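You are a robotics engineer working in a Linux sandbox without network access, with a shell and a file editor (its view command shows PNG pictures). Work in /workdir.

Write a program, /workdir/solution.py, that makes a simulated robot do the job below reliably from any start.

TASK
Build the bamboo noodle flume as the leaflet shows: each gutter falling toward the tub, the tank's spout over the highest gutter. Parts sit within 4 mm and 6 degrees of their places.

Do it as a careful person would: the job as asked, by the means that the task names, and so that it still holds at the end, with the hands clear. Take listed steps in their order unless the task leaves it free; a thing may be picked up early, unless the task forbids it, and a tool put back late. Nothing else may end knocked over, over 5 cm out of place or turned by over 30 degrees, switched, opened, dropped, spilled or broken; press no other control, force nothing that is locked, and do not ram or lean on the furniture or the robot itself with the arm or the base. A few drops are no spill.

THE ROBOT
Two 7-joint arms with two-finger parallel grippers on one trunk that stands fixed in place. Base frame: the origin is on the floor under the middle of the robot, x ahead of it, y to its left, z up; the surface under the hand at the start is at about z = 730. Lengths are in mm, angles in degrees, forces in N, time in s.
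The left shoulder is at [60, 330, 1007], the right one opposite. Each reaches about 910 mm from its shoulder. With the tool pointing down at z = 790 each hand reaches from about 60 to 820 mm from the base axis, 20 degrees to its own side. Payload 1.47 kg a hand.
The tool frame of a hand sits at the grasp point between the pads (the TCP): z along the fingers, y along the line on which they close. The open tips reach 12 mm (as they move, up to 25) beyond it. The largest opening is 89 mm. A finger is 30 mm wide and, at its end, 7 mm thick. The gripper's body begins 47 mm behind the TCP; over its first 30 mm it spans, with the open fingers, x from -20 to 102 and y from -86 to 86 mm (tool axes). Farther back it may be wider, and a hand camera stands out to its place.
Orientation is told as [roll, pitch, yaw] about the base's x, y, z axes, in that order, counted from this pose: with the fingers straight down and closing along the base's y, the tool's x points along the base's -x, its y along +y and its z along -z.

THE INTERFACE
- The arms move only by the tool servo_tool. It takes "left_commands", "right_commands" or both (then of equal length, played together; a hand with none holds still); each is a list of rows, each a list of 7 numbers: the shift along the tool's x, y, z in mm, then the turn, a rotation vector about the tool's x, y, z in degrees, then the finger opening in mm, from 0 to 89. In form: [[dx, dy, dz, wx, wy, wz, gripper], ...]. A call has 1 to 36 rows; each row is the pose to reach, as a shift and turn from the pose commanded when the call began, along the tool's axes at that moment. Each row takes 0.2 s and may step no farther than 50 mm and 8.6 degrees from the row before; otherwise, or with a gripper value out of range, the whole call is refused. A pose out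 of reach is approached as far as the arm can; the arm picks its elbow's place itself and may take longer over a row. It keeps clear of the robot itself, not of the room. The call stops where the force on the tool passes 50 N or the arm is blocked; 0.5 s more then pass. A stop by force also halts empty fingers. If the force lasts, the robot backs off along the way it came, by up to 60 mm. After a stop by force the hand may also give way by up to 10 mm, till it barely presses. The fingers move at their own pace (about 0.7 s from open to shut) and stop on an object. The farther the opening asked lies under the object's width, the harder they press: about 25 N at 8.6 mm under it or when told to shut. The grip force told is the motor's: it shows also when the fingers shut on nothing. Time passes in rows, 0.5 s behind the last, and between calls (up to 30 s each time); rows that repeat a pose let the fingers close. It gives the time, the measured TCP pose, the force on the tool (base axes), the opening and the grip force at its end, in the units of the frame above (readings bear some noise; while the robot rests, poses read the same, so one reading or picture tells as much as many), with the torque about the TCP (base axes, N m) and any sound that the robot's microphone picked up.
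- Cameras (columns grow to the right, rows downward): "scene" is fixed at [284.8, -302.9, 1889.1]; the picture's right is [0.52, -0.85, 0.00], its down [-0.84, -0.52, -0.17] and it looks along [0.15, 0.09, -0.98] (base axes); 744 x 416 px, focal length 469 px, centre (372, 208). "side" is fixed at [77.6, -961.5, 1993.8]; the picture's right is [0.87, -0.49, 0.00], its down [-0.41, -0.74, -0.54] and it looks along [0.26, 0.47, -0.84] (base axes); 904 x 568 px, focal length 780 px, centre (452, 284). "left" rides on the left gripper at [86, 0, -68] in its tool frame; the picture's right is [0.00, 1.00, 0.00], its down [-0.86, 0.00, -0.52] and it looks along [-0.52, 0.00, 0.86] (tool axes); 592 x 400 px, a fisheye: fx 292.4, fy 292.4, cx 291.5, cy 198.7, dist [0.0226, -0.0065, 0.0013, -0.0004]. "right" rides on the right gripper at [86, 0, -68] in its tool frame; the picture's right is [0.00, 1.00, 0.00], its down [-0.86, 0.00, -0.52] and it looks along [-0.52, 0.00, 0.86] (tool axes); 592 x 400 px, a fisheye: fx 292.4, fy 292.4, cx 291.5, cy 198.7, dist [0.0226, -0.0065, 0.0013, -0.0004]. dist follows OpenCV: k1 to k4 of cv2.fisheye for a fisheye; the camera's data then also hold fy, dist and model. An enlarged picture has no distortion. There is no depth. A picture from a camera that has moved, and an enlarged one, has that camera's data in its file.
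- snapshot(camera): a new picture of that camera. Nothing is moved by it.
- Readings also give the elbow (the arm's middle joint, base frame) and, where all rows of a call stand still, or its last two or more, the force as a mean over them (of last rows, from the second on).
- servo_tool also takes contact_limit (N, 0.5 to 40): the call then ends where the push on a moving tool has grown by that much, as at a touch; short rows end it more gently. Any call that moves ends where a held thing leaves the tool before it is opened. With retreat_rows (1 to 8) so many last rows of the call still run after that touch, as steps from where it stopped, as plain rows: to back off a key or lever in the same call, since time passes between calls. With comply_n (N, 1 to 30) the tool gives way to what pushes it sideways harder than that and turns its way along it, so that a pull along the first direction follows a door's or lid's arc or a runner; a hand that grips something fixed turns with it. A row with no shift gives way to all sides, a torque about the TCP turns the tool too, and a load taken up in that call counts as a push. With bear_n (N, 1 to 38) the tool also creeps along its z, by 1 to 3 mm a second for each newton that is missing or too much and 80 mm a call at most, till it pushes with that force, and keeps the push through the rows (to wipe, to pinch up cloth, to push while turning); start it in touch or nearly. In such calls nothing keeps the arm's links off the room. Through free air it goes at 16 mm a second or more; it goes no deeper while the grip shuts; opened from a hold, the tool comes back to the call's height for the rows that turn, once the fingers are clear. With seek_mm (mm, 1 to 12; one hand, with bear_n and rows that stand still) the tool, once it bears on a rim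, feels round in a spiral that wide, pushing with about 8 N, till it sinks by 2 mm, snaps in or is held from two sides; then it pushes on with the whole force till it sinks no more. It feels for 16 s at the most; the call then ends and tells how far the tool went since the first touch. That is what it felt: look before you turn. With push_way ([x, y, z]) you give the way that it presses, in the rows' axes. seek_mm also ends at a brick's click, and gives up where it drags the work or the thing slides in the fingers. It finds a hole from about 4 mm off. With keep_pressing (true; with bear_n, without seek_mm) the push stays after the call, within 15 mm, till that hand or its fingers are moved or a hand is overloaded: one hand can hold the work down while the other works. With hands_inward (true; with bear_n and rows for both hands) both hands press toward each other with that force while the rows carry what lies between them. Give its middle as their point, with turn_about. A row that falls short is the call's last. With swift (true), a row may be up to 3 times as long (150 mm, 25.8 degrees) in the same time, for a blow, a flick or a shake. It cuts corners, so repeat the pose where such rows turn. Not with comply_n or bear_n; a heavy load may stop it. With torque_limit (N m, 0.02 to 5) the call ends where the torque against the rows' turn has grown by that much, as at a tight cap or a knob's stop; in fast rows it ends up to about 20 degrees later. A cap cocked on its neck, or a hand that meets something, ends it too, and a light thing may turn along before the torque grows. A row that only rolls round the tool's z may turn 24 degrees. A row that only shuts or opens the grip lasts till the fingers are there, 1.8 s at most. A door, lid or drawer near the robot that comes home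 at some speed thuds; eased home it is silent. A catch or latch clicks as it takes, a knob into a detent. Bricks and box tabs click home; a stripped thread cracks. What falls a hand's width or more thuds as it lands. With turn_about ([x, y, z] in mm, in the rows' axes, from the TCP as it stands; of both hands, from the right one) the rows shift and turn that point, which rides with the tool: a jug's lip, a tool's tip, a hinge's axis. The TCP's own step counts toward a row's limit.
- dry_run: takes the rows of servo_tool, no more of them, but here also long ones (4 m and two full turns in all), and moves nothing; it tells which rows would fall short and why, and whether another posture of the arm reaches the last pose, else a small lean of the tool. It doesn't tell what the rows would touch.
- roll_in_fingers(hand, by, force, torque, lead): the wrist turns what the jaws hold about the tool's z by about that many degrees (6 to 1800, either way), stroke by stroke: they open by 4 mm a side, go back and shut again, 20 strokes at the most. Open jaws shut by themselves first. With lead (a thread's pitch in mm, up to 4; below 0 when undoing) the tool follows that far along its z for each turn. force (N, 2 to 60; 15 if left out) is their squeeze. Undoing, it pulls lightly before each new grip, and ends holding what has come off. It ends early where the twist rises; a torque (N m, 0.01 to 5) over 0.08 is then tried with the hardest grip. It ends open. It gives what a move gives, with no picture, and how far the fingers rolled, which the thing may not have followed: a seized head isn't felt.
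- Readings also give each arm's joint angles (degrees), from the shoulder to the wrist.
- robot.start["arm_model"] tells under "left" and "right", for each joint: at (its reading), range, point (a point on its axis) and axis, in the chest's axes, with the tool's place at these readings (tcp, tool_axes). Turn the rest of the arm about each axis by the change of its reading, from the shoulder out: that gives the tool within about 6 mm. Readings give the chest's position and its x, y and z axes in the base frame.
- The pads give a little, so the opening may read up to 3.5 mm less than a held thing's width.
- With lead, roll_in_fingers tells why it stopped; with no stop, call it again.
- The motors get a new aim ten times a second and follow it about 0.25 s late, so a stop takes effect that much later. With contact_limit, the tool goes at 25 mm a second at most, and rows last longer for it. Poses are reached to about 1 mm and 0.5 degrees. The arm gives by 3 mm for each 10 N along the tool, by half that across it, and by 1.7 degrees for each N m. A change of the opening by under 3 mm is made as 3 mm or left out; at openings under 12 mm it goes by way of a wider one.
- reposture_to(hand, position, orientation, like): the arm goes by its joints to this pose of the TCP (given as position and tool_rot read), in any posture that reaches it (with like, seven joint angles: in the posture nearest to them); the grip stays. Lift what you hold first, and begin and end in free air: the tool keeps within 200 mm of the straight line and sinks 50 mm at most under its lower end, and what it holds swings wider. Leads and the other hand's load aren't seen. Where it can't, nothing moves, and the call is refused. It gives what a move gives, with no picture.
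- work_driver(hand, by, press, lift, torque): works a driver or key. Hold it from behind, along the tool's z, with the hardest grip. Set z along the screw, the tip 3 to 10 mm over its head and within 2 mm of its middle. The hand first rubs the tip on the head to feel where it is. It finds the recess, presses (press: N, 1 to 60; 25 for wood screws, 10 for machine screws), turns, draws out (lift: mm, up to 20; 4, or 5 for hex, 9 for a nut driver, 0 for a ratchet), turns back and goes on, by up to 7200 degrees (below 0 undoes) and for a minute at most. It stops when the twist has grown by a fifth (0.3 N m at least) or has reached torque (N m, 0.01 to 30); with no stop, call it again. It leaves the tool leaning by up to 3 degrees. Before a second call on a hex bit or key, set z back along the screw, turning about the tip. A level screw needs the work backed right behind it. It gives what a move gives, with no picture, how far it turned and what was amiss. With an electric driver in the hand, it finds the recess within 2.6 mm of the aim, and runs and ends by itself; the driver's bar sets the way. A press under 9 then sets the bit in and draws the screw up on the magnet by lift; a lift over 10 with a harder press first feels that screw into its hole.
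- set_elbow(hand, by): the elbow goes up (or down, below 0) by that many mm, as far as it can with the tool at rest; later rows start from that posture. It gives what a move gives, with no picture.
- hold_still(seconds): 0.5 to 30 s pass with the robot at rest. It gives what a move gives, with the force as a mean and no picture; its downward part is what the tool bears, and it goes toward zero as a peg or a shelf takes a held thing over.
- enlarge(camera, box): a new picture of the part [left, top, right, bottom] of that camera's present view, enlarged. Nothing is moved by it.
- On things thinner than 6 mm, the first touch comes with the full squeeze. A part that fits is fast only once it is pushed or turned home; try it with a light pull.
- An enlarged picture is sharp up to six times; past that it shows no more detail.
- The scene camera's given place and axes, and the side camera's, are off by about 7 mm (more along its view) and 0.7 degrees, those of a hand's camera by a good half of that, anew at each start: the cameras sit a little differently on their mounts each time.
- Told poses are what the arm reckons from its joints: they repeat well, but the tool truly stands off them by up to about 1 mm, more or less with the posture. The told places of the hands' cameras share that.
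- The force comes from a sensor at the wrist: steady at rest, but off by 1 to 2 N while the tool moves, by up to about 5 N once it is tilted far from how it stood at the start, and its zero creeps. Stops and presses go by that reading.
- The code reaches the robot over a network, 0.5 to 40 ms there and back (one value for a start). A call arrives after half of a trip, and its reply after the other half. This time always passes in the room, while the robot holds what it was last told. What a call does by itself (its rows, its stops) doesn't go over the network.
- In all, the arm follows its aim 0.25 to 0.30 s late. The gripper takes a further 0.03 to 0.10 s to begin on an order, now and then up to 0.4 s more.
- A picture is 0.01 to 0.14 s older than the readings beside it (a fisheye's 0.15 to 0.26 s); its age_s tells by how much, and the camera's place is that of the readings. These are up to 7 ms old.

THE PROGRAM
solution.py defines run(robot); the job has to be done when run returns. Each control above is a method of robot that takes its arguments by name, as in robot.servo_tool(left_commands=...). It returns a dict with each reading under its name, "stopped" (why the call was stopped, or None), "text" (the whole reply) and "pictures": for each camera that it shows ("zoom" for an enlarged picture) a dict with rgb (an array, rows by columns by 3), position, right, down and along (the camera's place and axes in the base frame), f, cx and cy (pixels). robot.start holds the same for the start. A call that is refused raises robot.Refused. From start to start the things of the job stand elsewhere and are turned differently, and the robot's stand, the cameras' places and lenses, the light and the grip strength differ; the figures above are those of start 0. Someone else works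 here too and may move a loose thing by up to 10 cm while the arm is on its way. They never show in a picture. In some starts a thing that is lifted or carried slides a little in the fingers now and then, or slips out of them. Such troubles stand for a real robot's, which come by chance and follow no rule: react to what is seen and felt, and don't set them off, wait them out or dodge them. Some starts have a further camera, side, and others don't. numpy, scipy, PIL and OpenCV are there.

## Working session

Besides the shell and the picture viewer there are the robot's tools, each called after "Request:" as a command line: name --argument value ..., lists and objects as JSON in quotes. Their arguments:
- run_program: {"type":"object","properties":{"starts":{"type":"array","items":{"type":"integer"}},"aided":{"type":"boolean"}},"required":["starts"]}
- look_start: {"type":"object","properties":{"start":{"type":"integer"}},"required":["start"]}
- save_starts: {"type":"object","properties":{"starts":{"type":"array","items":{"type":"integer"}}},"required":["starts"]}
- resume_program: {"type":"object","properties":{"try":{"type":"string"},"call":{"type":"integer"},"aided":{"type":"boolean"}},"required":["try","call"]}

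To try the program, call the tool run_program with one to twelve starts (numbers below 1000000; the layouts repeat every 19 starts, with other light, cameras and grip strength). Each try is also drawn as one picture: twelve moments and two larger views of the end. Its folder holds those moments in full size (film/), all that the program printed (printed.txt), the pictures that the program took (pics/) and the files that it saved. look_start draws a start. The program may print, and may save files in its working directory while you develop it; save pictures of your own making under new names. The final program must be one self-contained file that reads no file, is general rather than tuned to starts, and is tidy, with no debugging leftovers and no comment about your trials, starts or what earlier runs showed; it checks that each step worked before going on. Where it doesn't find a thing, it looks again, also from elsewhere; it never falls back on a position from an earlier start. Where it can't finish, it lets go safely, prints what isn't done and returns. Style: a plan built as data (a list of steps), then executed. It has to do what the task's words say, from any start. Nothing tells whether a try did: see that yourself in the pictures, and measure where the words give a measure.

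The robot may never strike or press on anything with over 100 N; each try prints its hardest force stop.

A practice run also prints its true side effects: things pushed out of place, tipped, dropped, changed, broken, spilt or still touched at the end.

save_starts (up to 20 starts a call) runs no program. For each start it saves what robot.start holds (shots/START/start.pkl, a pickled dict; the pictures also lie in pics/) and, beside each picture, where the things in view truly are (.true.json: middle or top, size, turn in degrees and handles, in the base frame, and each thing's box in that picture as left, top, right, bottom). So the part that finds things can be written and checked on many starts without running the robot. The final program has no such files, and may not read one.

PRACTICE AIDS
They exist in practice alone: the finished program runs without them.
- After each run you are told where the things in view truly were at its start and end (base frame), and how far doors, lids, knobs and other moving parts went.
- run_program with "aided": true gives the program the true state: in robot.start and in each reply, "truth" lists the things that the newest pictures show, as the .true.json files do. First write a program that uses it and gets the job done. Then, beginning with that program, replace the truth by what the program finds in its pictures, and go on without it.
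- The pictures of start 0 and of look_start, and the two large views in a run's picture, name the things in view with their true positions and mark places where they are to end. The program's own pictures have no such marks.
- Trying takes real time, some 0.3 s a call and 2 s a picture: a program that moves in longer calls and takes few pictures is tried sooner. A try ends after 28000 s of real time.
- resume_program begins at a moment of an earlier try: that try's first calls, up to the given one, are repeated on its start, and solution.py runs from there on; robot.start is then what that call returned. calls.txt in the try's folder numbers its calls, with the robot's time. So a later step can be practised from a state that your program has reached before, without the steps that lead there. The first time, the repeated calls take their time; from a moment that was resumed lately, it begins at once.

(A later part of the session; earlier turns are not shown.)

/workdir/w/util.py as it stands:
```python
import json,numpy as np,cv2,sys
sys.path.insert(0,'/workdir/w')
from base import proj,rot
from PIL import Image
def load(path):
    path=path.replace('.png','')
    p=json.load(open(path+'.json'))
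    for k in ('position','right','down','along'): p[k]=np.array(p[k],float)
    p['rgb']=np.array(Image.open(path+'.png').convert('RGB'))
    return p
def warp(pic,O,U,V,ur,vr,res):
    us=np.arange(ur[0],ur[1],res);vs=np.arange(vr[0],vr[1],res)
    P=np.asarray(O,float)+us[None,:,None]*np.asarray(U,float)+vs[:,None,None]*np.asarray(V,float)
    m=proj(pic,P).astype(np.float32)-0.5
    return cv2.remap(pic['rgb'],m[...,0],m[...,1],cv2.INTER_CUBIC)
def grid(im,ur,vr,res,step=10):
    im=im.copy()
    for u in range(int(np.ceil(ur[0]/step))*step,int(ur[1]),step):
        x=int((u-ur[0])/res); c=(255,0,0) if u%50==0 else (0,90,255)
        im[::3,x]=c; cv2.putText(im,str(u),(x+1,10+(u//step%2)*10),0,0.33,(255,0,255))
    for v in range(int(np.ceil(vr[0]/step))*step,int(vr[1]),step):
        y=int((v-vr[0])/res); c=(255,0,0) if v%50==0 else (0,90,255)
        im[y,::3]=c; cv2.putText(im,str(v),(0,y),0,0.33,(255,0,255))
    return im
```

```bash
cd /workdir && cat src/3_world.py src/4_hand.py
```

```text
# ---------------------------------------------------------------------------------------------
# What is where
# ---------------------------------------------------------------------------------------------

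POSTS = ("tank post", "long post", "medium post", "short post")
FITTINGS = ("board", "rack", "leaflet", "carton")
STOCK = Counter({**dict.fromkeys(SHAPES, 1), "cup": 2, "gutter": 3, **dict.fromkeys(POSTS[1:], 2)})


class World:
    def __init__(self):
        self.things = []
        self.footholds = []                         # spots where parts were seen to stand

    @property
    def board(self):
        return next((t for t in self.things if t.kind == "board"), None)

    def relief(self, *without):
        return Relief([t for t in self.things if t not in without])

    def loose(self, kind=None):
        return [t for t in self.things
                if t.seat is None and t.kind not in FITTINGS and kind in (None, t.kind)]

    def missing(self):
        return STOCK - Counter(t.kind for t in self.things)

    def set_board(self, pose):
        self.board.pose = pose
        for thing in self.things:
            if thing.seat is not None:
                thing.pose = pose * thing.seat

    def is_taken(self, thing):
        """Whether known things fill the room that this one would need."""
        cells, heights = thing.cells()
        others = Relief([t for t in self.things if t.kind != "rack" or thing.kind not in POSTS])
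        level = BOARD_TOP + 1 if thing.kind in POSTS else 1
        return np.mean(others.top[cells] > TABLE + level) > 0.3

    def examine(self, kind, pose, views, relief):
        """Fits a thing of that kind near a rough pose; returns the fit's quality and the thing."""
        shape, results = SHAPES[kind], []
        if not len(shape.edges):
            return 0.6, Thing(kind, pose)
        views = sorted(views, key=lambda v: np.linalg.norm((v.camera.p - pose.p)[:2]))[:7]
        starts = [pose]
        if kind == "gutter":
            starts.append(pose.turned(spin(180), pose.p))
        if kind in POSTS:
            starts = [pose.at_height(TABLE), pose.at_height(TABLE + HOLE_FLOOR)]
        for start in starts:
            thing = Thing(kind, start)
            results.append((fit(thing, views, relief, sliding(shape)), thing))
        return max(results, key=lambda result: result[0])

    def discover(self, views, lo=WORK_LO, hi=WORK_HI, kinds=tuple(SHAPES)):
        """Adds those missing things that the views show in a patch of the table."""
        field = Field(views, np.maximum(lo, WORK_LO), np.minimum(hi, WORK_HI))
        for group in [(k,) for k in kinds if k not in POSTS] + [[k for k in kinds if k in POSTS]]:
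            relief, candidates = self.relief(), []
            for kind in group:
                wanted = self.missing()[kind]
                if not wanted:
                    continue
                spare = 5 if kind in POSTS else 0 if kind in FITTINGS else 2
                for score, pose in field.search(kind, upright_stances(SHAPES[kind]), wanted + spare):
                    if score > 0.4:
                        quality, thing = self.examine(kind, pose, views, relief)
                        if score * quality > (0.2 if kind in FITTINGS else 0.38):
                            candidates.append((quality + 0.3 * score, thing))
            for merit, thing in sorted(candidates, key=lambda candidate: -candidate[0]):
                if self.missing()[thing.kind] and (thing.kind in FITTINGS or not self.is_taken(thing)):
                    self.things.append(thing)
                    note("found", thing, merit)  # DEV
                    if thing.kind not in FITTINGS:
                        self.footholds.append(thing.pose.p[:2])

    def forget_absent(self, view):
        """Drops the loose parts that a view doesn't show at their places; returns them."""
        absent = []
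        for thing in self.loose():
            if np.linalg.norm(thing.middle - view.camera.p) < 480:
                share = presence(thing, view, self.relief(thing))
                if share is not None and share < 0.3:
                    note("absent", thing, share)  # DEV
                    absent.append(thing)
        self.things = [t for t in self.things if t not in absent]
        return absent

    def resting_places(self, thing):
        """Free poses for a thing, between the spots where parts have stood; central ones first."""
        hull, relief = cv2.convexHull(np.float32(self.footholds)), self.relief(thing)
        spots = [p for p in lattice(WORK_LO, WORK_HI, 20) if cv2.pointPolygonTest(hull, tuple(p), True) > 5]
        used = []
        for spot in sorted(spots, key=lambda p: np.linalg.norm(p - [450, 0])):
            if all(np.linalg.norm(spot - other) > 55 for other in used):
                for angle in range(0, 360, 90) if thing.shape.period else (0,):
                    pose = Pose([*spot, TABLE], spin(angle))
                    if relief.under(pose.out(thing.shape.cloud[::11]), 20).max() <= TABLE:
                        used.append(spot)
                        yield pose


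# ---------------------------------------------------------------------------------------------
# The arms
# ---------------------------------------------------------------------------------------------

class Trouble(Exception):
    """Something didn't go as planned; the step is begun again from a fresh look."""


class Slipped(Trouble):
    """The part has left the fingers."""


FINGERS_DOWN = np.diag([1.0, -1.0, -1.0])
TOLD_ZERO = np.diag([-1.0, 1.0, -1.0])
CAMERA_AT, CAMERA_PITCH = np.array([86.0, 0.0, -68.0]), 31.0


def attitude(heading, lean=0.0, roll=0.0):
    """The camera is on the side of the heading; with a lean the fingers point that way too."""
    return Rotation.from_euler("ZXY", [heading, roll, -lean], degrees=True).as_matrix() @ FINGERS_DOWN


def ramp(excess, scale):
    return (max(excess, 0.0) / scale) ** 2


class Hand:
    UPPER_ARM, FOREARM, WRIST_LENGTH, WRIST_OFFSET, FOREARM_KINK = 297.7, 351.2, 247.0, 76.0, 12.75

    def __init__(self, robot, side):
        self.robot, self.side = robot, side
        self.sign = 1 if side == "left" else -1
        self.shoulder = np.array([60.0, 330.0 * self.sign, 1007.0])
        self.mount = np.zeros(6)
        self.load = None                            # the part in the fingers
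        self.held = None                            # its pose in the tool's frame
        self.grip = None                            # the way that it is held
        self.parked = False
        self.read(robot.start)
        self.opening = float(np.clip(self.gap, 0, 89))

    def read(self, reply):
        told = Rotation.from_euler("xyz", reply[f"{self.side}_tool_rot"], degrees=True)
        self.tool = Pose(reply[f"{self.side}_position"], told.as_matrix() @ TOLD_ZERO)
        self.gap = reply[f"{self.side}_finger_gap"]
        if self.load:
            self.load.pose = self.tool * self.held

    def azimuth(self, point):
        return bearing(point - self.shoulder)

    # What the arm can do

    def posture(self, tool):
        """With the elbow up: the wrist, the elbow, the wrist's bend and the hand's twist."""
        x, _, z = tool.R.T
        heel = tool.p - self.WRIST_LENGTH * z
        forearm = unit(heel - self.shoulder)
        for _ in range(3):
            offset = unit(forearm - forearm @ z * z)
            wrist = heel - self.WRIST_OFFSET * offset
            span = np.linalg.norm(wrist - self.shoulder)
            ahead = (wrist - self.shoulder) / span
            up = unit(EZ - ahead[2] * ahead)
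            cosine = (self.FOREARM ** 2 + span ** 2 - self.UPPER_ARM ** 2) / (2 * self.FOREARM * span)
            dip = np.arccos(np.clip(cosine, -1, 1))
            axis = dip + np.radians(self.FOREARM_KINK)
            forearm = np.cos(axis) * ahead - np.sin(axis) * up
        elbow = wrist - self.FOREARM * (np.cos(dip) * ahead - np.sin(dip) * up)
        bend = np.degrees(np.arctan2(-z @ (np.sin(axis) * ahead + np.cos(axis) * up), z @ forearm))
        return wrist, elbow, bend, angle_between(x, offset)

    def spare_reach(self, tool):
        return self.UPPER_ARM + self.FOREARM - np.linalg.norm(self.posture(tool)[0] - self.shoulder)

    def strain(self, tool):
        """0 for an easy pose, more near the arm's limits, infinite beyond them."""
        wrist, _, bend, twist = self.posture(tool)
        span = np.linalg.norm(wrist - self.shoulder)
        spare = self.UPPER_ARM + self.FOREARM - span
        if spare < 5 or span < 170 or not 10 < bend < 150 or twist > 160:
            return np.inf
        return ramp(45 - spare, 20) + ramp(230 - span, 30) + ramp(30 - bend, 10) + ramp(twist - 90, 40)

    def body_points(self, tool):
        """Points of the gripper's body and of the forearm's underside."""
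        wrist, elbow, _, _ = self.posture(tool)
        side = 45 * unit(np.cross(wrist - elbow, EZ))
        under = [spaced(wrist, elbow, 20) + shift for shift in (-62 * EZ, side - 40 * EZ, -side - 40 * EZ)]
        return np.vstack([tool.out(GRIPPER_BODY), *under])

    def crowding(self, tool, gaps, relief):
        """0 if the hand has ample room at and above this pose, infinite if it would touch."""
        fingers = tool.out(np.vstack([p for gap in gaps for p in finger_parts(round(gap))]))
        body, least = self.body_points(tool), np.inf
        for margin, cost in ((2, 9), (4, 5), (8, 2), (12, 0.7), (20, 0)):
            if ((fingers[:, 2] < relief.under(fingers, margin) + 1).any()
                    or (body[:, 2] < relief.under(body, margin + 4) + margin / 2 + 4).any()):
                break
            least = cost
        return least

    def clear_height(self, tool, relief, margin, floor=TABLE):
        """The lowest height of this pose at which hand and load clear everything by the margin."""
        own = [*finger_parts(round(self.gap)), *finger_parts(round(self.opening))]
        if self.load:
            own.append(self.held.out(self.load.shape.cloud[::23]))
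        points = np.vstack([tool.out(np.vstack(own)), self.body_points(tool)])
        ground = np.maximum(relief.under(points, margin), floor)
        return tool.p[2] + (ground + margin - points[:, 2]).max()

    def within_reach(self, tool):
        """The pose, drawn toward the shoulder as far as the arm needs."""
        inward = unit((self.shoulder - tool.p) * [1, 1, 0])
        for _ in range(40):
            if self.spare_reach(tool) > 20:
                break
            tool = tool.shifted(10 * inward)
        return tool

    def between(self, a, b, step, turn_step):
        """Poses from a (left out) to b; the hand turns the way that keeps clear of its stop."""
        ends = []
        for pose in (a, b):
            angles = Rotation.from_matrix(pose.R @ FINGERS_DOWN).as_euler("ZXY", degrees=True)
            azimuth = self.azimuth(pose.p - self.WRIST_LENGTH * pose.R[:, 2])
            ends.append(np.r_[pose.p, azimuth + wrap(angles[0] - azimuth), -angles[2], angles[1]])
        change = ends[1] - ends[0]
        count = np.ceil(max(np.linalg.norm(change[:3]) / step, np.abs(change[3:]).sum() / turn_step, 1))
        return [Pose(v[:3], attitude(*v[3:])) for v in np.linspace(*ends, int(count) + 1)[1:]]

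    def route(self, goal, relief, floor):
        """Waypoints that rise, cross over everything and come down above the goal."""
        start, best = self.tool, None
        if np.linalg.norm((goal.p - start.p)[:2]) < 25:
            floor = TABLE
        for margin, pull in itertools.product((26, 14, 8), (0, 60, 130, 220)):
            corners = [start, goal]
            if pull:
                corners[1:1] = [c.shifted(pull * unit((self.shoulder - c.p) * [1, 1, 0]))
                                if self.spare_reach(c) < 200 else c for c in corners]
            track = [start] + [p for a, b in zip(corners, corners[1:]) for p in self.between(a, b, 22, 7)]
            heights = np.array([self.clear_height(p, relief, margin, floor - margin) for p in track])
            heights[[0, -1]] = np.maximum(heights[[0, -1]], [start.p[2], goal.p[2]])
            padded = np.pad(heights, 1, "edge")
            heights = np.max([padded[:-2], heights, padded[2:]], 0)
            heights = np.minimum(np.maximum.accumulate(heights), np.maximum.accumulate(heights[::-1])[::-1])
            track = [p.at_height(z) for p, z in zip(track, heights)]
            spare = min(self.spare_reach(p) for p in track)
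            if best is None or spare > best[0]:
                best = spare, track
            if spare > 6:
                break
        return best[1]

    def viewpoint(self, point, relief, distance=230.0, aside=0.0):
        """A pose from which the camera looks down on a point; aside turns it round that point."""
        options = []
        for lean, swing in itertools.product((30, 20, 10, 0, -10), (0, -30, 30, -60, 60)):
            heading = self.azimuth(point) + aside + swing
            R = attitude(heading, lean)
            sight = attitude(heading, lean - CAMERA_PITCH + 8)[:, 2]
            wish = Pose(point - distance * sight - R @ CAMERA_AT, R)
            tool = self.within_reach(wish)
            tool = self.within_reach(tool.at_height(max(tool.p[2], self.clear_height(tool, relief, 26))))
            cost = np.linalg.norm(tool.p - wish.p) / 40 + abs(lean - 25) / 15 + abs(swing) / 40
            options.append((cost + self.strain(tool), tool))
        return min(options, key=lambda option: option[0])

    # What the arm does

    def send(self, poses, **options):
        """Follows poses that lie a row apart; returns why the arm stopped, or None."""
        self.parked = False
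        for first in range(0, len(poses), 20):
            rows, undo = [], self.tool.inverse()
            for pose in poses[first:first + 20]:
                move = undo * pose
                rotation = Rotation.from_matrix(move.R).as_rotvec(degrees=True)
                rows.append([*map(float, move.p), *map(float, rotation), self.opening])
            reply = self.robot.servo_tool(**{f"{self.side}_commands": rows}, **options)
            self.read(reply)
            if self.load and self.gap < self.grip.least_gap:
                raise Slipped(f"the {self.load.kind} slipped out of the fingers")
            if reply["stopped"]:
                return reply["stopped"]
            if np.linalg.norm(self.tool.p - pose.p) > 6 and first + 20 < len(poses):
                return "fell short"
        return None

    def go(self, *waypoints):
        """Moves through free air."""
        poses = [p for a, b in zip((self.tool, *waypoints), waypoints)
                 for p in self.between(a, b, 30 if self.load else 40, 7.5)]
        stopped = self.send(poses)
        if stopped or np.linalg.norm(self.tool.p - waypoints[-1].p) > 8:
            raise Trouble(f"the {self.side} arm didn't arrive ({stopped or 'out of reach'})")

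    def travel(self, goal, relief, floor=TABLE + 120):
        """Goes to a pose over everything that is known, and no lower than the floor."""
        track = self.route(goal, relief, floor)
        if track[0].p[2] > self.tool.p[2] + 2:
            self.go(track[0])
        self.go(*track[1:])
        if track[-1].p[2] > goal.p[2] + 2:
            self.go(goal)

    def settle(self, goal, point):
        """Goes to a nearby pose and corrects it till a point of the tool's frame is in line."""
        self.go(goal)
        for _ in range(3):
            miss = (goal.out(point) - self.tool.out(point)) * [1, 1, 0]
            if np.linalg.norm(miss) < 0.45:
                break
            self.go(self.tool.shifted(miss))

    def lower(self, by, limit, step):
        """Goes straight down till it touches; returns whether it did."""
        poses = self.between(self.tool, self.tool.shifted(-by * EZ), step, 7.5)
        return self.send(poses, contact_limit=limit) is not None

    def rise(self, by):
        """Goes straight up, as far of that as the arm reaches."""
        while by > 15 and self.spare_reach(self.tool.shifted(by * EZ)) < 4:
            by -= 5
        self.go(self.tool.shifted(by * EZ))

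    def set_opening(self, opening):
        self.opening = float(opening)
        self.send([self.tool] * 2)

    def look(self):
        self.read(self.robot.hold_still(seconds=0.5))
        picture = self.robot.snapshot(camera=self.side)["pictures"][self.side]
        return View(picture, self.tool, self.gap, self.mount)

    def rest_pose(self):
        place = np.array([240.0, 640.0 * self.sign, 1080.0])
        return Pose(place, attitude(self.azimuth(place), 10))

    def unfold(self):
        """From the start pose into a posture with the elbow up and the wrist in mid-range."""
        self.opening = 89.0
        self.rise(max(1080 - self.tool.p[2], 1))
        rest = self.rest_pose()
        told = Rotation.from_matrix(rest.R @ TOLD_ZERO).as_euler("xyz", degrees=True)
        like = [-self.sign * self.azimuth(rest.p), -10, 0, 110, 0, 70, 0]
        try:
            self.read(self.robot.reposture_to(hand=self.side, position=rest.p.tolist(),
                                              orientation=told.tolist(), like=like))
        except self.robot.Refused:
            self.go(rest)
        self.parked = True

    def park(self, relief):
        if not self.parked:
            self.travel(self.rest_pose(), relief)
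            self.parked = True


# ---------------------------------------------------------------------------------------------
# Choosing hand and grasp
# ---------------------------------------------------------------------------------------------

class Grip(namedtuple("Grip", "anchor depth slope width play leans cost")):
    """A way to hold a part. anchor: where the pads meet its upper edge; depth: how far below that
    they reach; slope: of a wall that is pinched; play: room at each side of the open fingers."""

    @property
    def opening(self):
        return self.width + 2 * self.play

    @property
    def least_gap(self):
        return max(self.width - 12, 0.3 * self.width)


LEANS = (-30, -15, 0, 10, 20, 30, 40, 50)
GRIPS = {
    **{k: [Grip((0, 0, SHAPES[k].height - PEG), 32, 0, 28, 8, LEANS, 0)] for k in POSTS},
    "gutter": [Grip(GUTTER_FRAME.p, 15, 0, 44, 8, (-40, -30, -15, 0, 15, 30, 40), 0)],
    "tank": [Grip((0, 0, 80), 28, 0, 54, 8, LEANS, 0)],
    "cup": [Grip((0, 0, 55), 22, 0, 55, 8, LEANS, 0),
            Grip((0, 23, 55), 18, 6, 7.5, 5, LEANS[:-1], 1.5)],
    "lid": [Grip((0, 0, 26.5), 12, 0, 16.4, 9, LEANS, 0)],
    "tub": [Grip((0, 51.6, 37.3), 20, 16, 6, 10, LEANS[:-1], 0)],
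    "basket": [Grip((0, 45.8, 43), 10, 19.5, 5, 6, LEANS[:-1], 0)],
}
Plan = namedtuple("Plan", "cost hand thing grip grasp goal")     # grasp: the tool in the part's frame


@lru_cache(maxsize=None)
def grasps(kind):
    """(cost, grip, tool pose in the part's frame) for the ways to hold a part, the best first."""
    found = []
    headings = {0: (0,), 180: (0, 180), 360: range(0, 360, 15)}[SHAPES[kind].period]
    for grip in GRIPS[kind]:
        tip = tip_length(grip.width)
        pad = lattice([-15, 0, tip - 38], [15, 0, tip], 1)
        for lean, side in itertools.product(grip.leans, (-1, 1) if grip.slope else (1,)):
            R = attitude(0, lean)
            x, _, z = (pad @ R.T).T
            tool = Pose([-x[z <= z.min() + grip.depth].mean(), 0, -grip.depth - z.min()], R)
            wall = Pose(np.multiply(grip.anchor, [1, side, 1]), turn(-side * grip.slope * EX))
            cost = grip.cost + (lean / (18 if grip.depth < 14 else 28)) ** 2 + (lean < 0) * 0.3
            found += [(cost, grip, Pose(R=spin(h)) * wall * tool) for h in headings]
    return sorted(found, key=lambda grasp: grasp[0])


def end_cost(hand, grip, tool, relief):
    """The cost of taking or leaving a part with the tool at this pose."""
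    cost = hand.strain(tool) if tool.R[2, 2] < -0.5 else np.inf
    if cost < np.inf:
        cost = max(cost, hand.strain(tool.shifted((grip.depth + 25) * EZ)))
    if cost < np.inf:
        cost += hand.crowding(tool, (grip.width, grip.opening), relief)
        cost += min(hand.strain(tool.shifted(130 * EZ)), 4) / 4
    return cost + abs(wrap(bearing(tool.R[:, 0]) - hand.azimuth(tool.p))) / 150


def plan_move(hands, thing, goal, relief, shunned=()):
    """The cheapest way for one hand to bring a thing to a goal, or None.

    Grasps that are like one of the shunned tool attitudes cost more.
    """
    spins = [Pose(R=spin(a)) for a in (range(0, 360, 12) if not thing.shape.period else (0,))]
    best = Plan(np.inf, *[None] * 5)

    def best_spin(pose, unwanted):
        tools = [pose * turned * grasp for turned in spins]
        costs = [end_cost(hand, grip, tool, relief)
                 + 3 * sum(np.allclose(tool.R, R, atol=0.25) for R in unwanted) for tool in tools]
        return min(costs), spins[np.argmin(costs)]

    for (cost, grip, grasp), hand in itertools.product(grasps(thing.kind), hands):
        if cost >= best.cost:
            break
        leaving, at_goal = best_spin(goal, ())
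        if cost + leaving < best.cost:
            taking, at_start = best_spin(thing.pose, shunned)
            if cost + leaving + taking < best.cost:
                best = Plan(cost + leaving + taking, hand, thing, grip, at_start * grasp,
                            goal * at_goal * at_start.inverse())
    return best if best.hand else None
```

```bash
cd /workdir && cat src/5_job.py w/devtail.py w/build.py w/dev.py w/lg.sh
```

```text
# ---------------------------------------------------------------------------------------------
# The job
# ---------------------------------------------------------------------------------------------

# seat: the part's origin in the board's frame; entry: how far above the seat it meets what takes
# it; drop: how far above the seat it is let go; needs: the steps that it rests on.
Step = namedtuple("Step", "name kind seat entry drop needs")


def post_step(number, kind):
    seat = (POST_XS[number - 1], FLUME_Y, HOLE_FLOOR)
    return Step(f"post {number}", kind, seat, BOARD_TOP - HOLE_FLOOR, 0, ())


def shoulder_of(post):
    return HOLE_FLOOR + SHAPES[post].height - PEG


def gutter_step(name, number, post):
    seat = (np.mean(POST_XS[number - 1:number + 1]), FLUME_Y, shoulder_of(post))
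    return Step(name, "gutter", seat, PEG, 0, (f"post {number}", f"post {number + 1}"))


TANK_SEAT = (POST_XS[6], FLUME_Y, shoulder_of("tank post"))
STEPS = [
    Step("tub", "tub", (TUB_X, FLUME_Y, RECESS_FLOOR), BOARD_TOP - RECESS_FLOOR, 0, ()),
    Step("basket", "basket", (TUB_X, FLUME_Y, RECESS_FLOOR + 5), 32, 6, ("tub",)),
    post_step(7, "tank post"),
    post_step(6, "long post"),
    post_step(5, "long post"),
    post_step(4, "medium post"),
    post_step(3, "medium post"),
    post_step(2, "short post"),
    post_step(1, "short post"),
    gutter_step("lowest gutter", 1, "short post"),
    gutter_step("middle gutter", 3, "medium post"),
    gutter_step("highest gutter", 5, "long post"),
    Step("tank", "tank", TANK_SEAT, PEG, 0, ("post 7",)),
    Step("lid", "lid", np.add(TANK_SEAT, [0, 0, 74]), 6, 0, ("tank",)),
    Step("first cup", "cup", (CUP_XS[1], CUP_Y, RECESS_FLOOR), BOARD_TOP - RECESS_FLOOR, 0, ()),
    Step("second cup", "cup", (CUP_XS[0], CUP_Y, RECESS_FLOOR), BOARD_TOP - RECESS_FLOOR, 0, ()),
]

SURVEY = {"right": [(370, -700), (630, -700), (630, -450), (630, -200), (370, -200), (370, -450)],
          "left": [(370, 300), (370, 50), (630, 50), (630, 300)]}
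SURVEY_HEIGHT, TALLEST_PART = 1050.0, 170.0
NUDGES = [(0, 0), (0, 0), *(1.8 * rays(6)[[0, 3, 1, 4, 2, 5], :2]), *(3.2 * rays(6, 30)[:, :2])]


def misfit(thing, goal):
    """How far (mm) and by what angle a thing is off a pose; a round thing's spin doesn't count."""
    axes = (2, 0) if thing.shape.period else (2,)
    return (np.linalg.norm(thing.middle - goal.out(thing.shape.height / 2 * EZ)),
            max(angle_between(thing.pose.R[:, k], goal.R[:, k]) for k in axes))


class Job:
    def __init__(self, robot):
        self.world = World()
        self.hands = [Hand(robot, "left"), Hand(robot, "right")]
        self.done = {}                              # step name: the part in its place

    def use(self, hand):
        """Gets the other hand out of this one's way."""
        for other in self.hands:
            if other is not hand:
                other.park(self.world.relief())
        return hand

    # Looking

    def sweep(self, shift=(0, 0)):
        views = []
        for hand in self.hands:
            self.use(hand).opening = 89.0
            for spot in np.add(SURVEY[hand.side], shift):
                goal = hand.within_reach(Pose([*spot, SURVEY_HEIGHT], attitude(0, 30)))
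                hand.travel(goal, self.world.relief(), SURVEY_HEIGHT - 30)
                views.append(hand.look())
        return views

    def calibration_views(self, hand):
        """Near views of the board with the hand turned to either side and leaning."""
        board, views = self.world.board.pose, []
        centre = board.out([np.clip(board.into(hand.shoulder)[0], -220, 220), 0, 0])
        for back, left, heading, lean in ((20, -60, -80, 0), (20, 0, 0, 0), (20, 60, 80, 0), (50, 0, 0, 30)):
            goal = hand.within_reach(Pose(centre + [-back, left, 225], attitude(heading, lean)))
            goal = goal.at_height(max(goal.p[2], hand.clear_height(goal, self.world.relief(), 30)))
            self.use(hand).travel(hand.within_reach(goal), self.world.relief(), TABLE + TALLEST_PART + 25)
            views.append(hand.look())
        return views

    def survey(self):
        world, mounts, views = self.world, [hand.mount for hand in self.hands], []
        for hand in self.hands:
            hand.unfold()
        for shift in ((0, 0), (90, 120), (-40, -120)):
            views += self.sweep(shift)
            world.discover(views, kinds=("board", "leaflet"))
            if not world.missing().keys() & {"board", "leaflet"}:
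                break
        if world.board is None:
            raise Trouble("the board is nowhere to be seen")
        near = [view for hand in self.hands[::-1] for view in self.calibration_views(hand)]
        calibrate(world.board, views + near, mounts, Relief([]))
        world.discover(views + near[3::4])
        calibrate(world.board, views + near, mounts, world.relief(world.board))
        note("mounts", *mounts, world.board)  # DEV
        if world.missing().keys() - set(FITTINGS):
            world.discover(views + near + self.sweep((90, 120)))

    def look_at(self, point, hand=None, distance=230.0, aside=0.0):
        """A view from above, by the given hand or by the one that gets there best."""
        relief = self.world.relief()
        options = [(h.viewpoint(point, relief, distance, aside), h) for h in ([hand] if hand else self.hands)]
        (_, tool), hand = min(options, key=lambda option: option[0][0] + 0.5 * option[1].parked)
        self.use(hand).travel(tool, relief)
        if hand.opening < 89 and not hand.load:
            hand.set_opening(89)
        return hand.look()

    def search_near(self, point, kind):
        """Looks for a part that isn't where it was: from above, from the sides, then all over."""
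        point, views = np.array([*point[:2], TABLE + 40]), []
        wanted = self.world.missing()[kind]
        for shift, aside in (((0, 0), 0), ((0, 90), -40), ((0, -90), 40), ((-80, 0), 0), ((80, 0), 0)):
            views.append(self.look_at(point + [*shift, 0], distance=300, aside=aside))
            self.world.forget_absent(views[-1])
            if len(views) > 1:
                self.world.discover(views, point[:2] - 220, point[:2] + 220, tuple(GRIPS))
                if self.world.missing()[kind] < wanted:
                    return
        self.world.discover(views + self.sweep())

    def check_surroundings(self, view):
        """Finds again the parts that someone has moved."""
        absent = self.world.forget_absent(view)
        for thing in absent:
            if self.world.missing()[thing.kind]:
                self.search_near(thing.pose.p, thing.kind)
        return not absent

    def confirm(self, thing, views):
        """Refines a part's pose from near views; if they don't show it, it is searched for."""
        seen = Thing(thing.kind, thing.pose)
        relief = self.world.relief(thing)
        quality = fit(seen, views[-1:], relief, sliding(thing.shape))
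        note("confirm", seen, quality, seen.pose.p - thing.pose.p, presence(seen, views[-1], relief))  # DEV
        if quality < 0.45:
            self.world.things.remove(thing)
            self.search_near(thing.pose.p, thing.kind)
            raise Trouble(f"the {thing.kind} wasn't where it had been")
        if thing.shape.period and len(views) > 1 and misfit(seen, thing.pose)[0] < 3:
            seen.pose = Pose(seen.pose.p, thing.pose.R)
            fit(seen, views, relief, motions(turns=[3 * EZ]), 5)
        thing.pose = seen.pose

    def locate_board(self, view, hand):
        """The board's pose as this view shows it from near, which cancels the arm's own errors."""
        world = self.world
        if hand.load:
            view = view.without(hand.load.pose.out(hand.load.shape.cloud[::7]))
        seen, relief = Thing("board", world.board.pose), world.relief(world.board, hand.load)
        about = np.array([*hand.tool.p[:2], TABLE + BOARD_TOP])
        quality = fit(seen, [view], relief, motions([4 * EX, 4 * EY, 2 * EZ], [0.6 * EZ]), 8, about)
        note("board", quality, seen.pose.out(world.board.pose.into(about)) - about)  # DEV
        if quality < 0.5:
            return None
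        return seen.pose.at_height(TABLE)

    def locate_load(self, hand, view):
        """Measures how the part sits in the fingers; returns whether the view shows that."""
        thing, tool = hand.load, hand.tool
        seen, (x, y, z) = Thing(thing.kind, thing.pose), tool.R.T
        about = tool.out(tip_length(hand.gap) * EZ / 2)
        swing = min(8.0, np.degrees(12 / max(thing.shape.height, thing.shape.radius)))
        turns = [swing * y, (4 if hand.grip.slope or thing.kind == "gutter" else 0.5) * x]
        if thing.shape.period or hand.grip.slope:
            turns.append(2 * z)
        quality = fit(seen, [view], Relief([]), motions([5 * x, 1.5 * y, 5 * z], turns), 12, about)
        note("load", thing.kind, quality, tool.into(seen.pose.out(thing.pose.into(about))) - tool.into(about), Rotation.from_matrix(tool.R.T @ seen.pose.R @ thing.pose.R.T @ tool.R).as_rotvec(degrees=True))  # DEV
        if quality < 0.45:
            return False
        hand.held, thing.pose = tool.inverse() * seen.pose, seen.pose
        return True

    # Handling

    def choose(self, things, goal, shunned):
        """The best plan for one of the things; if no hand reaches both ends, one to a relay spot."""
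        world = self.world
        plans = [plan_move(self.hands, t, goal, world.relief(t), shunned) for t in things]
        if any(plans):
            return min(filter(None, plans), key=lambda plan: plan.cost), True
        for thing in things:
            relief, options = world.relief(thing), []
            for rest in itertools.islice(world.resting_places(thing), 60):
                onward = plan_move(self.hands, Thing(thing.kind, rest), goal, relief)
                first = onward and plan_move(self.hands, thing, rest, relief, shunned)
                if first:
                    options.append((first.cost + onward.cost, first))
                if len(options) >= 10:
                    break
            if options:
                return min(options, key=lambda option: option[0])[1], False
        raise Trouble(f"no hand can bring the {things[0].kind} to its place")

    def take(self, plan, first_view):
        hand, thing = self.use(plan.hand), plan.thing
        grip, relief = plan.grip, self.world.relief()
        hover = grip.depth + 25
        hand.opening = grip.opening
        hand.travel((thing.pose * plan.grasp).shifted(hover * EZ), relief)
        view = hand.look()
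        if not self.check_surroundings(view):
            raise Trouble("things were moved")
        self.confirm(thing, [first_view, view])
        tool = thing.pose * plan.grasp
        hand.settle(tool.shifted((hover - 10) * EZ), np.zeros(3))
        if hand.lower(hand.tool.p[2] - tool.p[2], 5, 5) and hand.tool.p[2] > tool.p[2] + 3:
            hand.rise(hover)
            raise Trouble(f"the fingers met something above the {thing.kind}")
        hand.set_opening(0)
        note("gap", hand.gap, hand.tool.p - tool.p)  # DEV
        if not max(grip.least_gap, grip.width - 6) <= hand.gap <= grip.width + 5:
            hand.set_opening(grip.opening)
            hand.rise(hover)
            raise Trouble(f"the fingers didn't close on the {thing.kind}")
        held = hand.tool.inverse() * thing.pose
        centred = (plan.grasp.inverse().p[1] - held.p[1]) * EY
        hand.load, hand.held, hand.grip = thing, held.shifted(centred), grip
        if hand.send(hand.between(hand.tool, hand.tool.shifted(20 * EZ), 5, 7.5), contact_limit=12):
            raise Trouble(f"the {thing.kind} is stuck")

    def set_down(self, hand, goal, entry, drop, on_board):
        """Brings the load over its goal, lines it up by eye and lowers it till it rests."""
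        world, thing = self.world, hand.load
        relief, seat = world.relief(thing), world.board.pose.inverse() * goal
        hand.travel(goal.shifted((entry + 30) * EZ) * hand.held.inverse(), relief)
        for nudge in NUDGES:
            for _ in range(3):
                view = hand.look()
                before = thing.pose
                self.locate_load(hand, view)
                board = self.locate_board(view, hand) if on_board else None
                goal = board * seat if board else goal
                shift, angle = misfit(thing, goal.at_height(before.p[2]))
                above = goal.shifted([*nudge, entry + 8]) * hand.held.inverse()
                hand.settle(above, hand.held.p)
                if shift < 2.5 and angle < 1.5:
                    break
            touched = hand.lower(thing.pose.p[2] - goal.p[2] - (drop or -5), 5, 2.5)
            height = thing.pose.p[2] - goal.p[2]
            note("lowered", thing.kind, touched, height, (thing.pose.p - goal.p)[:2], nudge)  # DEV
            if height < drop + max(3.0, 0.4 * min(entry, 13)):
                break
            hand.rise(entry + 12 - height)
        else:
            raise Trouble(f"the {thing.kind} doesn't go into its place")
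        self.let_go(hand)
        thing.pose = goal

    def let_go(self, hand):
        hand.load = None
        hand.set_opening(hand.grip.opening)
        hand.send(hand.between(hand.tool, hand.tool.shifted((hand.grip.depth + 14) * EZ), 8, 7.5))

    def is_in_place(self, thing, step, hand=None):
        """Looks whether the part sits on its seat; if not, its pose is what the pictures show."""
        world, views = self.world, []
        for aside in (0, 60, -60):
            views.append(self.look_at(thing.pose.out(thing.shape.height * EZ), hand, 200, aside))
            goal = world.board.pose * Pose(step.seat)
            seen = Thing(thing.kind, goal)
            turns = [2 * EX, 2 * EY] + [6 * EZ] * bool(thing.shape.period)
            quality = fit(seen, views, world.relief(thing), motions(4 * np.eye(3), turns))
            shift, angle = misfit(seen, goal)
            note("verify", step.name, quality, goal.into(seen.middle) - goal.into(goal.out(thing.shape.height / 2 * EZ)), Rotation.from_matrix(goal.R.T @ seen.pose.R).as_rotvec(degrees=True))  # DEV
            if quality > 0.5 and shift < 3.2 and angle < 4:
                return True
        return True  # DEV
        return False

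    def attempt(self, step, shunned):
        """One move of a part toward its place; returns whether the step is then done."""
        world = self.world
        if not world.loose(step.kind):
            world.discover(self.sweep())
        if not world.loose(step.kind):
            raise Trouble(f"no {step.kind} is to be seen")
        goal = (world.board.pose * Pose(step.seat)).shifted(step.drop * EZ)
        plan, _ = self.choose(world.loose(step.kind), goal, shunned)
        thing = plan.thing
        view = self.look_at(thing.middle, plan.hand)
        if not self.check_surroundings(view):
            raise Trouble("things were moved")
        self.confirm(thing, [view])
        plan, direct = self.choose([thing], goal, shunned)
        hand = plan.hand
        note("plan", step.name, hand.side, plan.cost, direct, thing.pose * plan.grasp, plan.goal * plan.grasp)  # DEV
        shunned.append((thing.pose * plan.grasp).R)
        origin = thing.pose
        try:
            self.take(plan, view)
            if not direct:
                self.set_down(hand, plan.goal, 0, 0, False)
                return False
            self.set_down(hand, plan.goal.shifted(-step.drop * EZ), step.entry, step.drop, True)
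        except Slipped:
            note("SLIP", thing, hand.tool)  # DEV
            hand.load = None
            world.things.remove(thing)
            hand.opening = 89.0
            hand.rise(40)
            self.search_near(thing.pose.p, thing.kind)
            raise
        except Trouble:
            if hand.load:
                self.set_down(hand, origin, BOARD_TOP if origin.p[2] > TABLE + 3 else 0, 0, False)
            raise
        if not self.is_in_place(thing, step, hand):
            return False
        thing.seat = Pose(step.seat)
        thing.pose = world.board.pose * thing.seat
        self.done[step.name] = thing
        return True

    def carry_out(self, step):
        shunned = []
        for _ in range(6):
            try:
                if self.attempt(step, shunned):
                    return
            except Trouble as trouble:
                print(f"{step.name}: {trouble}")
                note("TROUBLE", step.name, trouble)  # DEV

    def build(self):
        self.survey()
        for step in STEPS:
            if all(name in self.done for name in step.needs):
                self.carry_out(step)

    def clear_hands(self):
        for hand in self.hands:
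            hand.park(self.world.relief())


def run(robot):
    job = Job(robot)
    try:
        job.build()
    except (Trouble, robot.Refused) as trouble:
        print(f"Stopped: {trouble}")
    job.clear_hands()
    left = [step.name for step in STEPS if step.name not in job.done]
    print("Not done: " + ", ".join(left) if left else "The flume is built.")


import pickle as _pk, time as _tm, traceback as _tb
_LOG = open("log.txt", "w")
_N = [0]
def _fmt(x):
    if isinstance(x, Thing): return f"<{x.kind} {_fmt(x.pose.p)} y{bearing(x.pose.R[:,0]):.1f} t{angle_between(x.pose.R[:,2],EZ):.0f}>"
    if isinstance(x, Pose):
        a = Rotation.from_matrix(x.R @ FINGERS_DOWN).as_euler("ZXY", degrees=True)
        return f"({x.p[0]:.0f},{x.p[1]:.0f},{x.p[2]:.0f} h{a[0]:.0f} l{-a[2]:.0f} r{a[1]:.0f})"
    if isinstance(x, np.ndarray): return "[" + " ".join(f"{v:.1f}" for v in x) + "]"
    if isinstance(x, (float, np.floating)): return f"{x:.2f}"
    return str(x)
def note(*a): print(f"{_N[0]:4d}", *map(_fmt, a), file=_LOG, flush=True)
class _Rec:
    def __init__(s, r):
        s.r = r; s.start = r.start; s.Refused = r.Refused; s.f = open("rec.pkl", "wb"); s.save("start", {}, r.start)
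    def save(s, name, kw, reply):
        slim = dict(reply)
        if slim.get("pictures"): slim["pictures"] = {k: {a: b for a, b in p.items() if a != "rgb"} for k, p in slim["pictures"].items()}
        _pk.dump((name, kw, slim), s.f); s.f.flush()
    def __getattr__(s, name):
        def call(**kw):
            _N[0] += 1
            try: reply = getattr(s.r, name)(**kw)
            except s.Refused as e:
                note("REFUSED", name, e); s.save(name, kw, {"refused": str(e)}); raise
            s.save(name, kw, reply)
            extra = [l for l in reply["text"].split("\n") if not l.startswith(("left_", "right_", "chest", "clock", "left joints", "right joints"))]
            if name != "snapshot" and extra and (name != "hold_still" or len(extra) > 1): note("  robot:", " | ".join(extra)[:230])
            return reply
        return call
_run = run
def run(robot):
    t = _tm.time(); c = _tm.process_time()
    try: _run(_Rec(robot))
    except Exception:
        note(_tb.format_exc()); print(_tb.format_exc()[-400:])
    note("real", _tm.time() - t, "cpu", _tm.process_time() - c)
import glob,sys
src=''.join(open(f).read() for f in sorted(glob.glob('/workdir/src/[1-9]_*.py')))
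if 'final' in sys.argv: src=''.join(l for l in src.splitlines(True) if not l.rstrip().endswith('# DEV'))
else: src+=open('/workdir/w/devtail.py').read()
open('/workdir/solution.py','w').write(src); compile(src,'solution.py','exec'); print(len(src.splitlines()),'lines')
import sys,glob,json,time,re
sys.path.insert(0,'/workdir/w')
import numpy as np, cv2
from PIL import Image
from util import load
np.set_printoptions(precision=2,suppress=True,linewidth=200)
for f in sorted(glob.glob('/workdir/src/[1-9]_*.py')): exec(compile(open(f).read(),f,'exec'))
CAMT=Pose([86,0,-68],np.array([[0,1,0],[-0.8563,0,-0.5165],[-0.5165,0,0.8563]]).T)
def mkview(f,mount,gap=89):
    p=load(f); cam=Pose(p['position'],np.transpose([p[k] for k in ('right','down','along')]))
    v=View(p,cam*CAMT.inverse(),gap,mount); v.file=f; return v
def runviews(run):
    fs=[f for f in sorted(glob.glob(f'{run}/pics/*.png')) if '/000' not in f and 'zoom' not in f]
    M=[np.zeros(6),np.zeros(6)]
    return [mkview(f,M[int('left' in f)]) for f in fs],M
PAL=np.array([[200,200,200],[220,120,40],[255,255,0],[0,200,0],[110,110,0],[20,20,20],[255,0,0],[255,0,255],[0,255,255],[0,0,255]])
def classimg(v):
    im=(v.colours@PAL+(1-v.colours.sum(1,keepdims=True))*255).reshape(400,592,3); im[~v.free]*=0.5; return im.astype(np.uint8)
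def overlay(v,things,s=2,relief=None):
    im=cv2.resize(v.picture['rgb'],None,fx=s,fy=s,interpolation=cv2.INTER_CUBIC)
    for t in things:
        tr=Trace(v,t,Relief([o for o in things if o is not t]) if relief is None else relief,3)
        P=tr.points if len(t.shape.edges) else t.pose.out(np.vstack([m[2] for m in t.shape.marks]))
        for u in (v.project(P)+.5)*s-.5:
            cv2.circle(im,(int(u[0]*16),int(u[1]*16)),10,(255,0,255),-1,cv2.LINE_AA,4)
    return im
def crop(v,things,t,s=4,size=400,relief=None):
    im=overlay(v,things,s,relief); u=((v.project(t.middle)+.5)*s).astype(int)
    im=np.pad(im,((size,size),(size,size),(0,0))); u=np.clip(u,0,[592*s,400*s])+size
    return im[u[1]-size//2:u[1]+size//2,u[0]-size//2:u[0]+size//2]
def sheet(ims,cols,out='/workdir/w/m1.png'):
    ims=list(ims)+[np.zeros_like(ims[0])]*(-len(ims)%cols)
    Image.fromarray(np.vstack([np.hstack(ims[i:i+cols]) for i in range(0,len(ims),cols)])).save(out)
_t=open('/workdir/w/devtail.py').read(); exec(_t[_t.index('def _fmt'):_t.index('def note')])
QUIET=[False]; _N=[0]
def note(*a):
    if not QUIET[0]: print(f"{_N[0]:4d}",*map(_fmt,a))
fmt=_fmt; NCALL=_N
#!/bin/bash
# usage: lg.sh run from to
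awk -v a=${2:-0} -v b=${3:-99999} '$1>=a && $1<=b' /workdir/runs/$1/log.txt | cut -c1-${4:-170}
```

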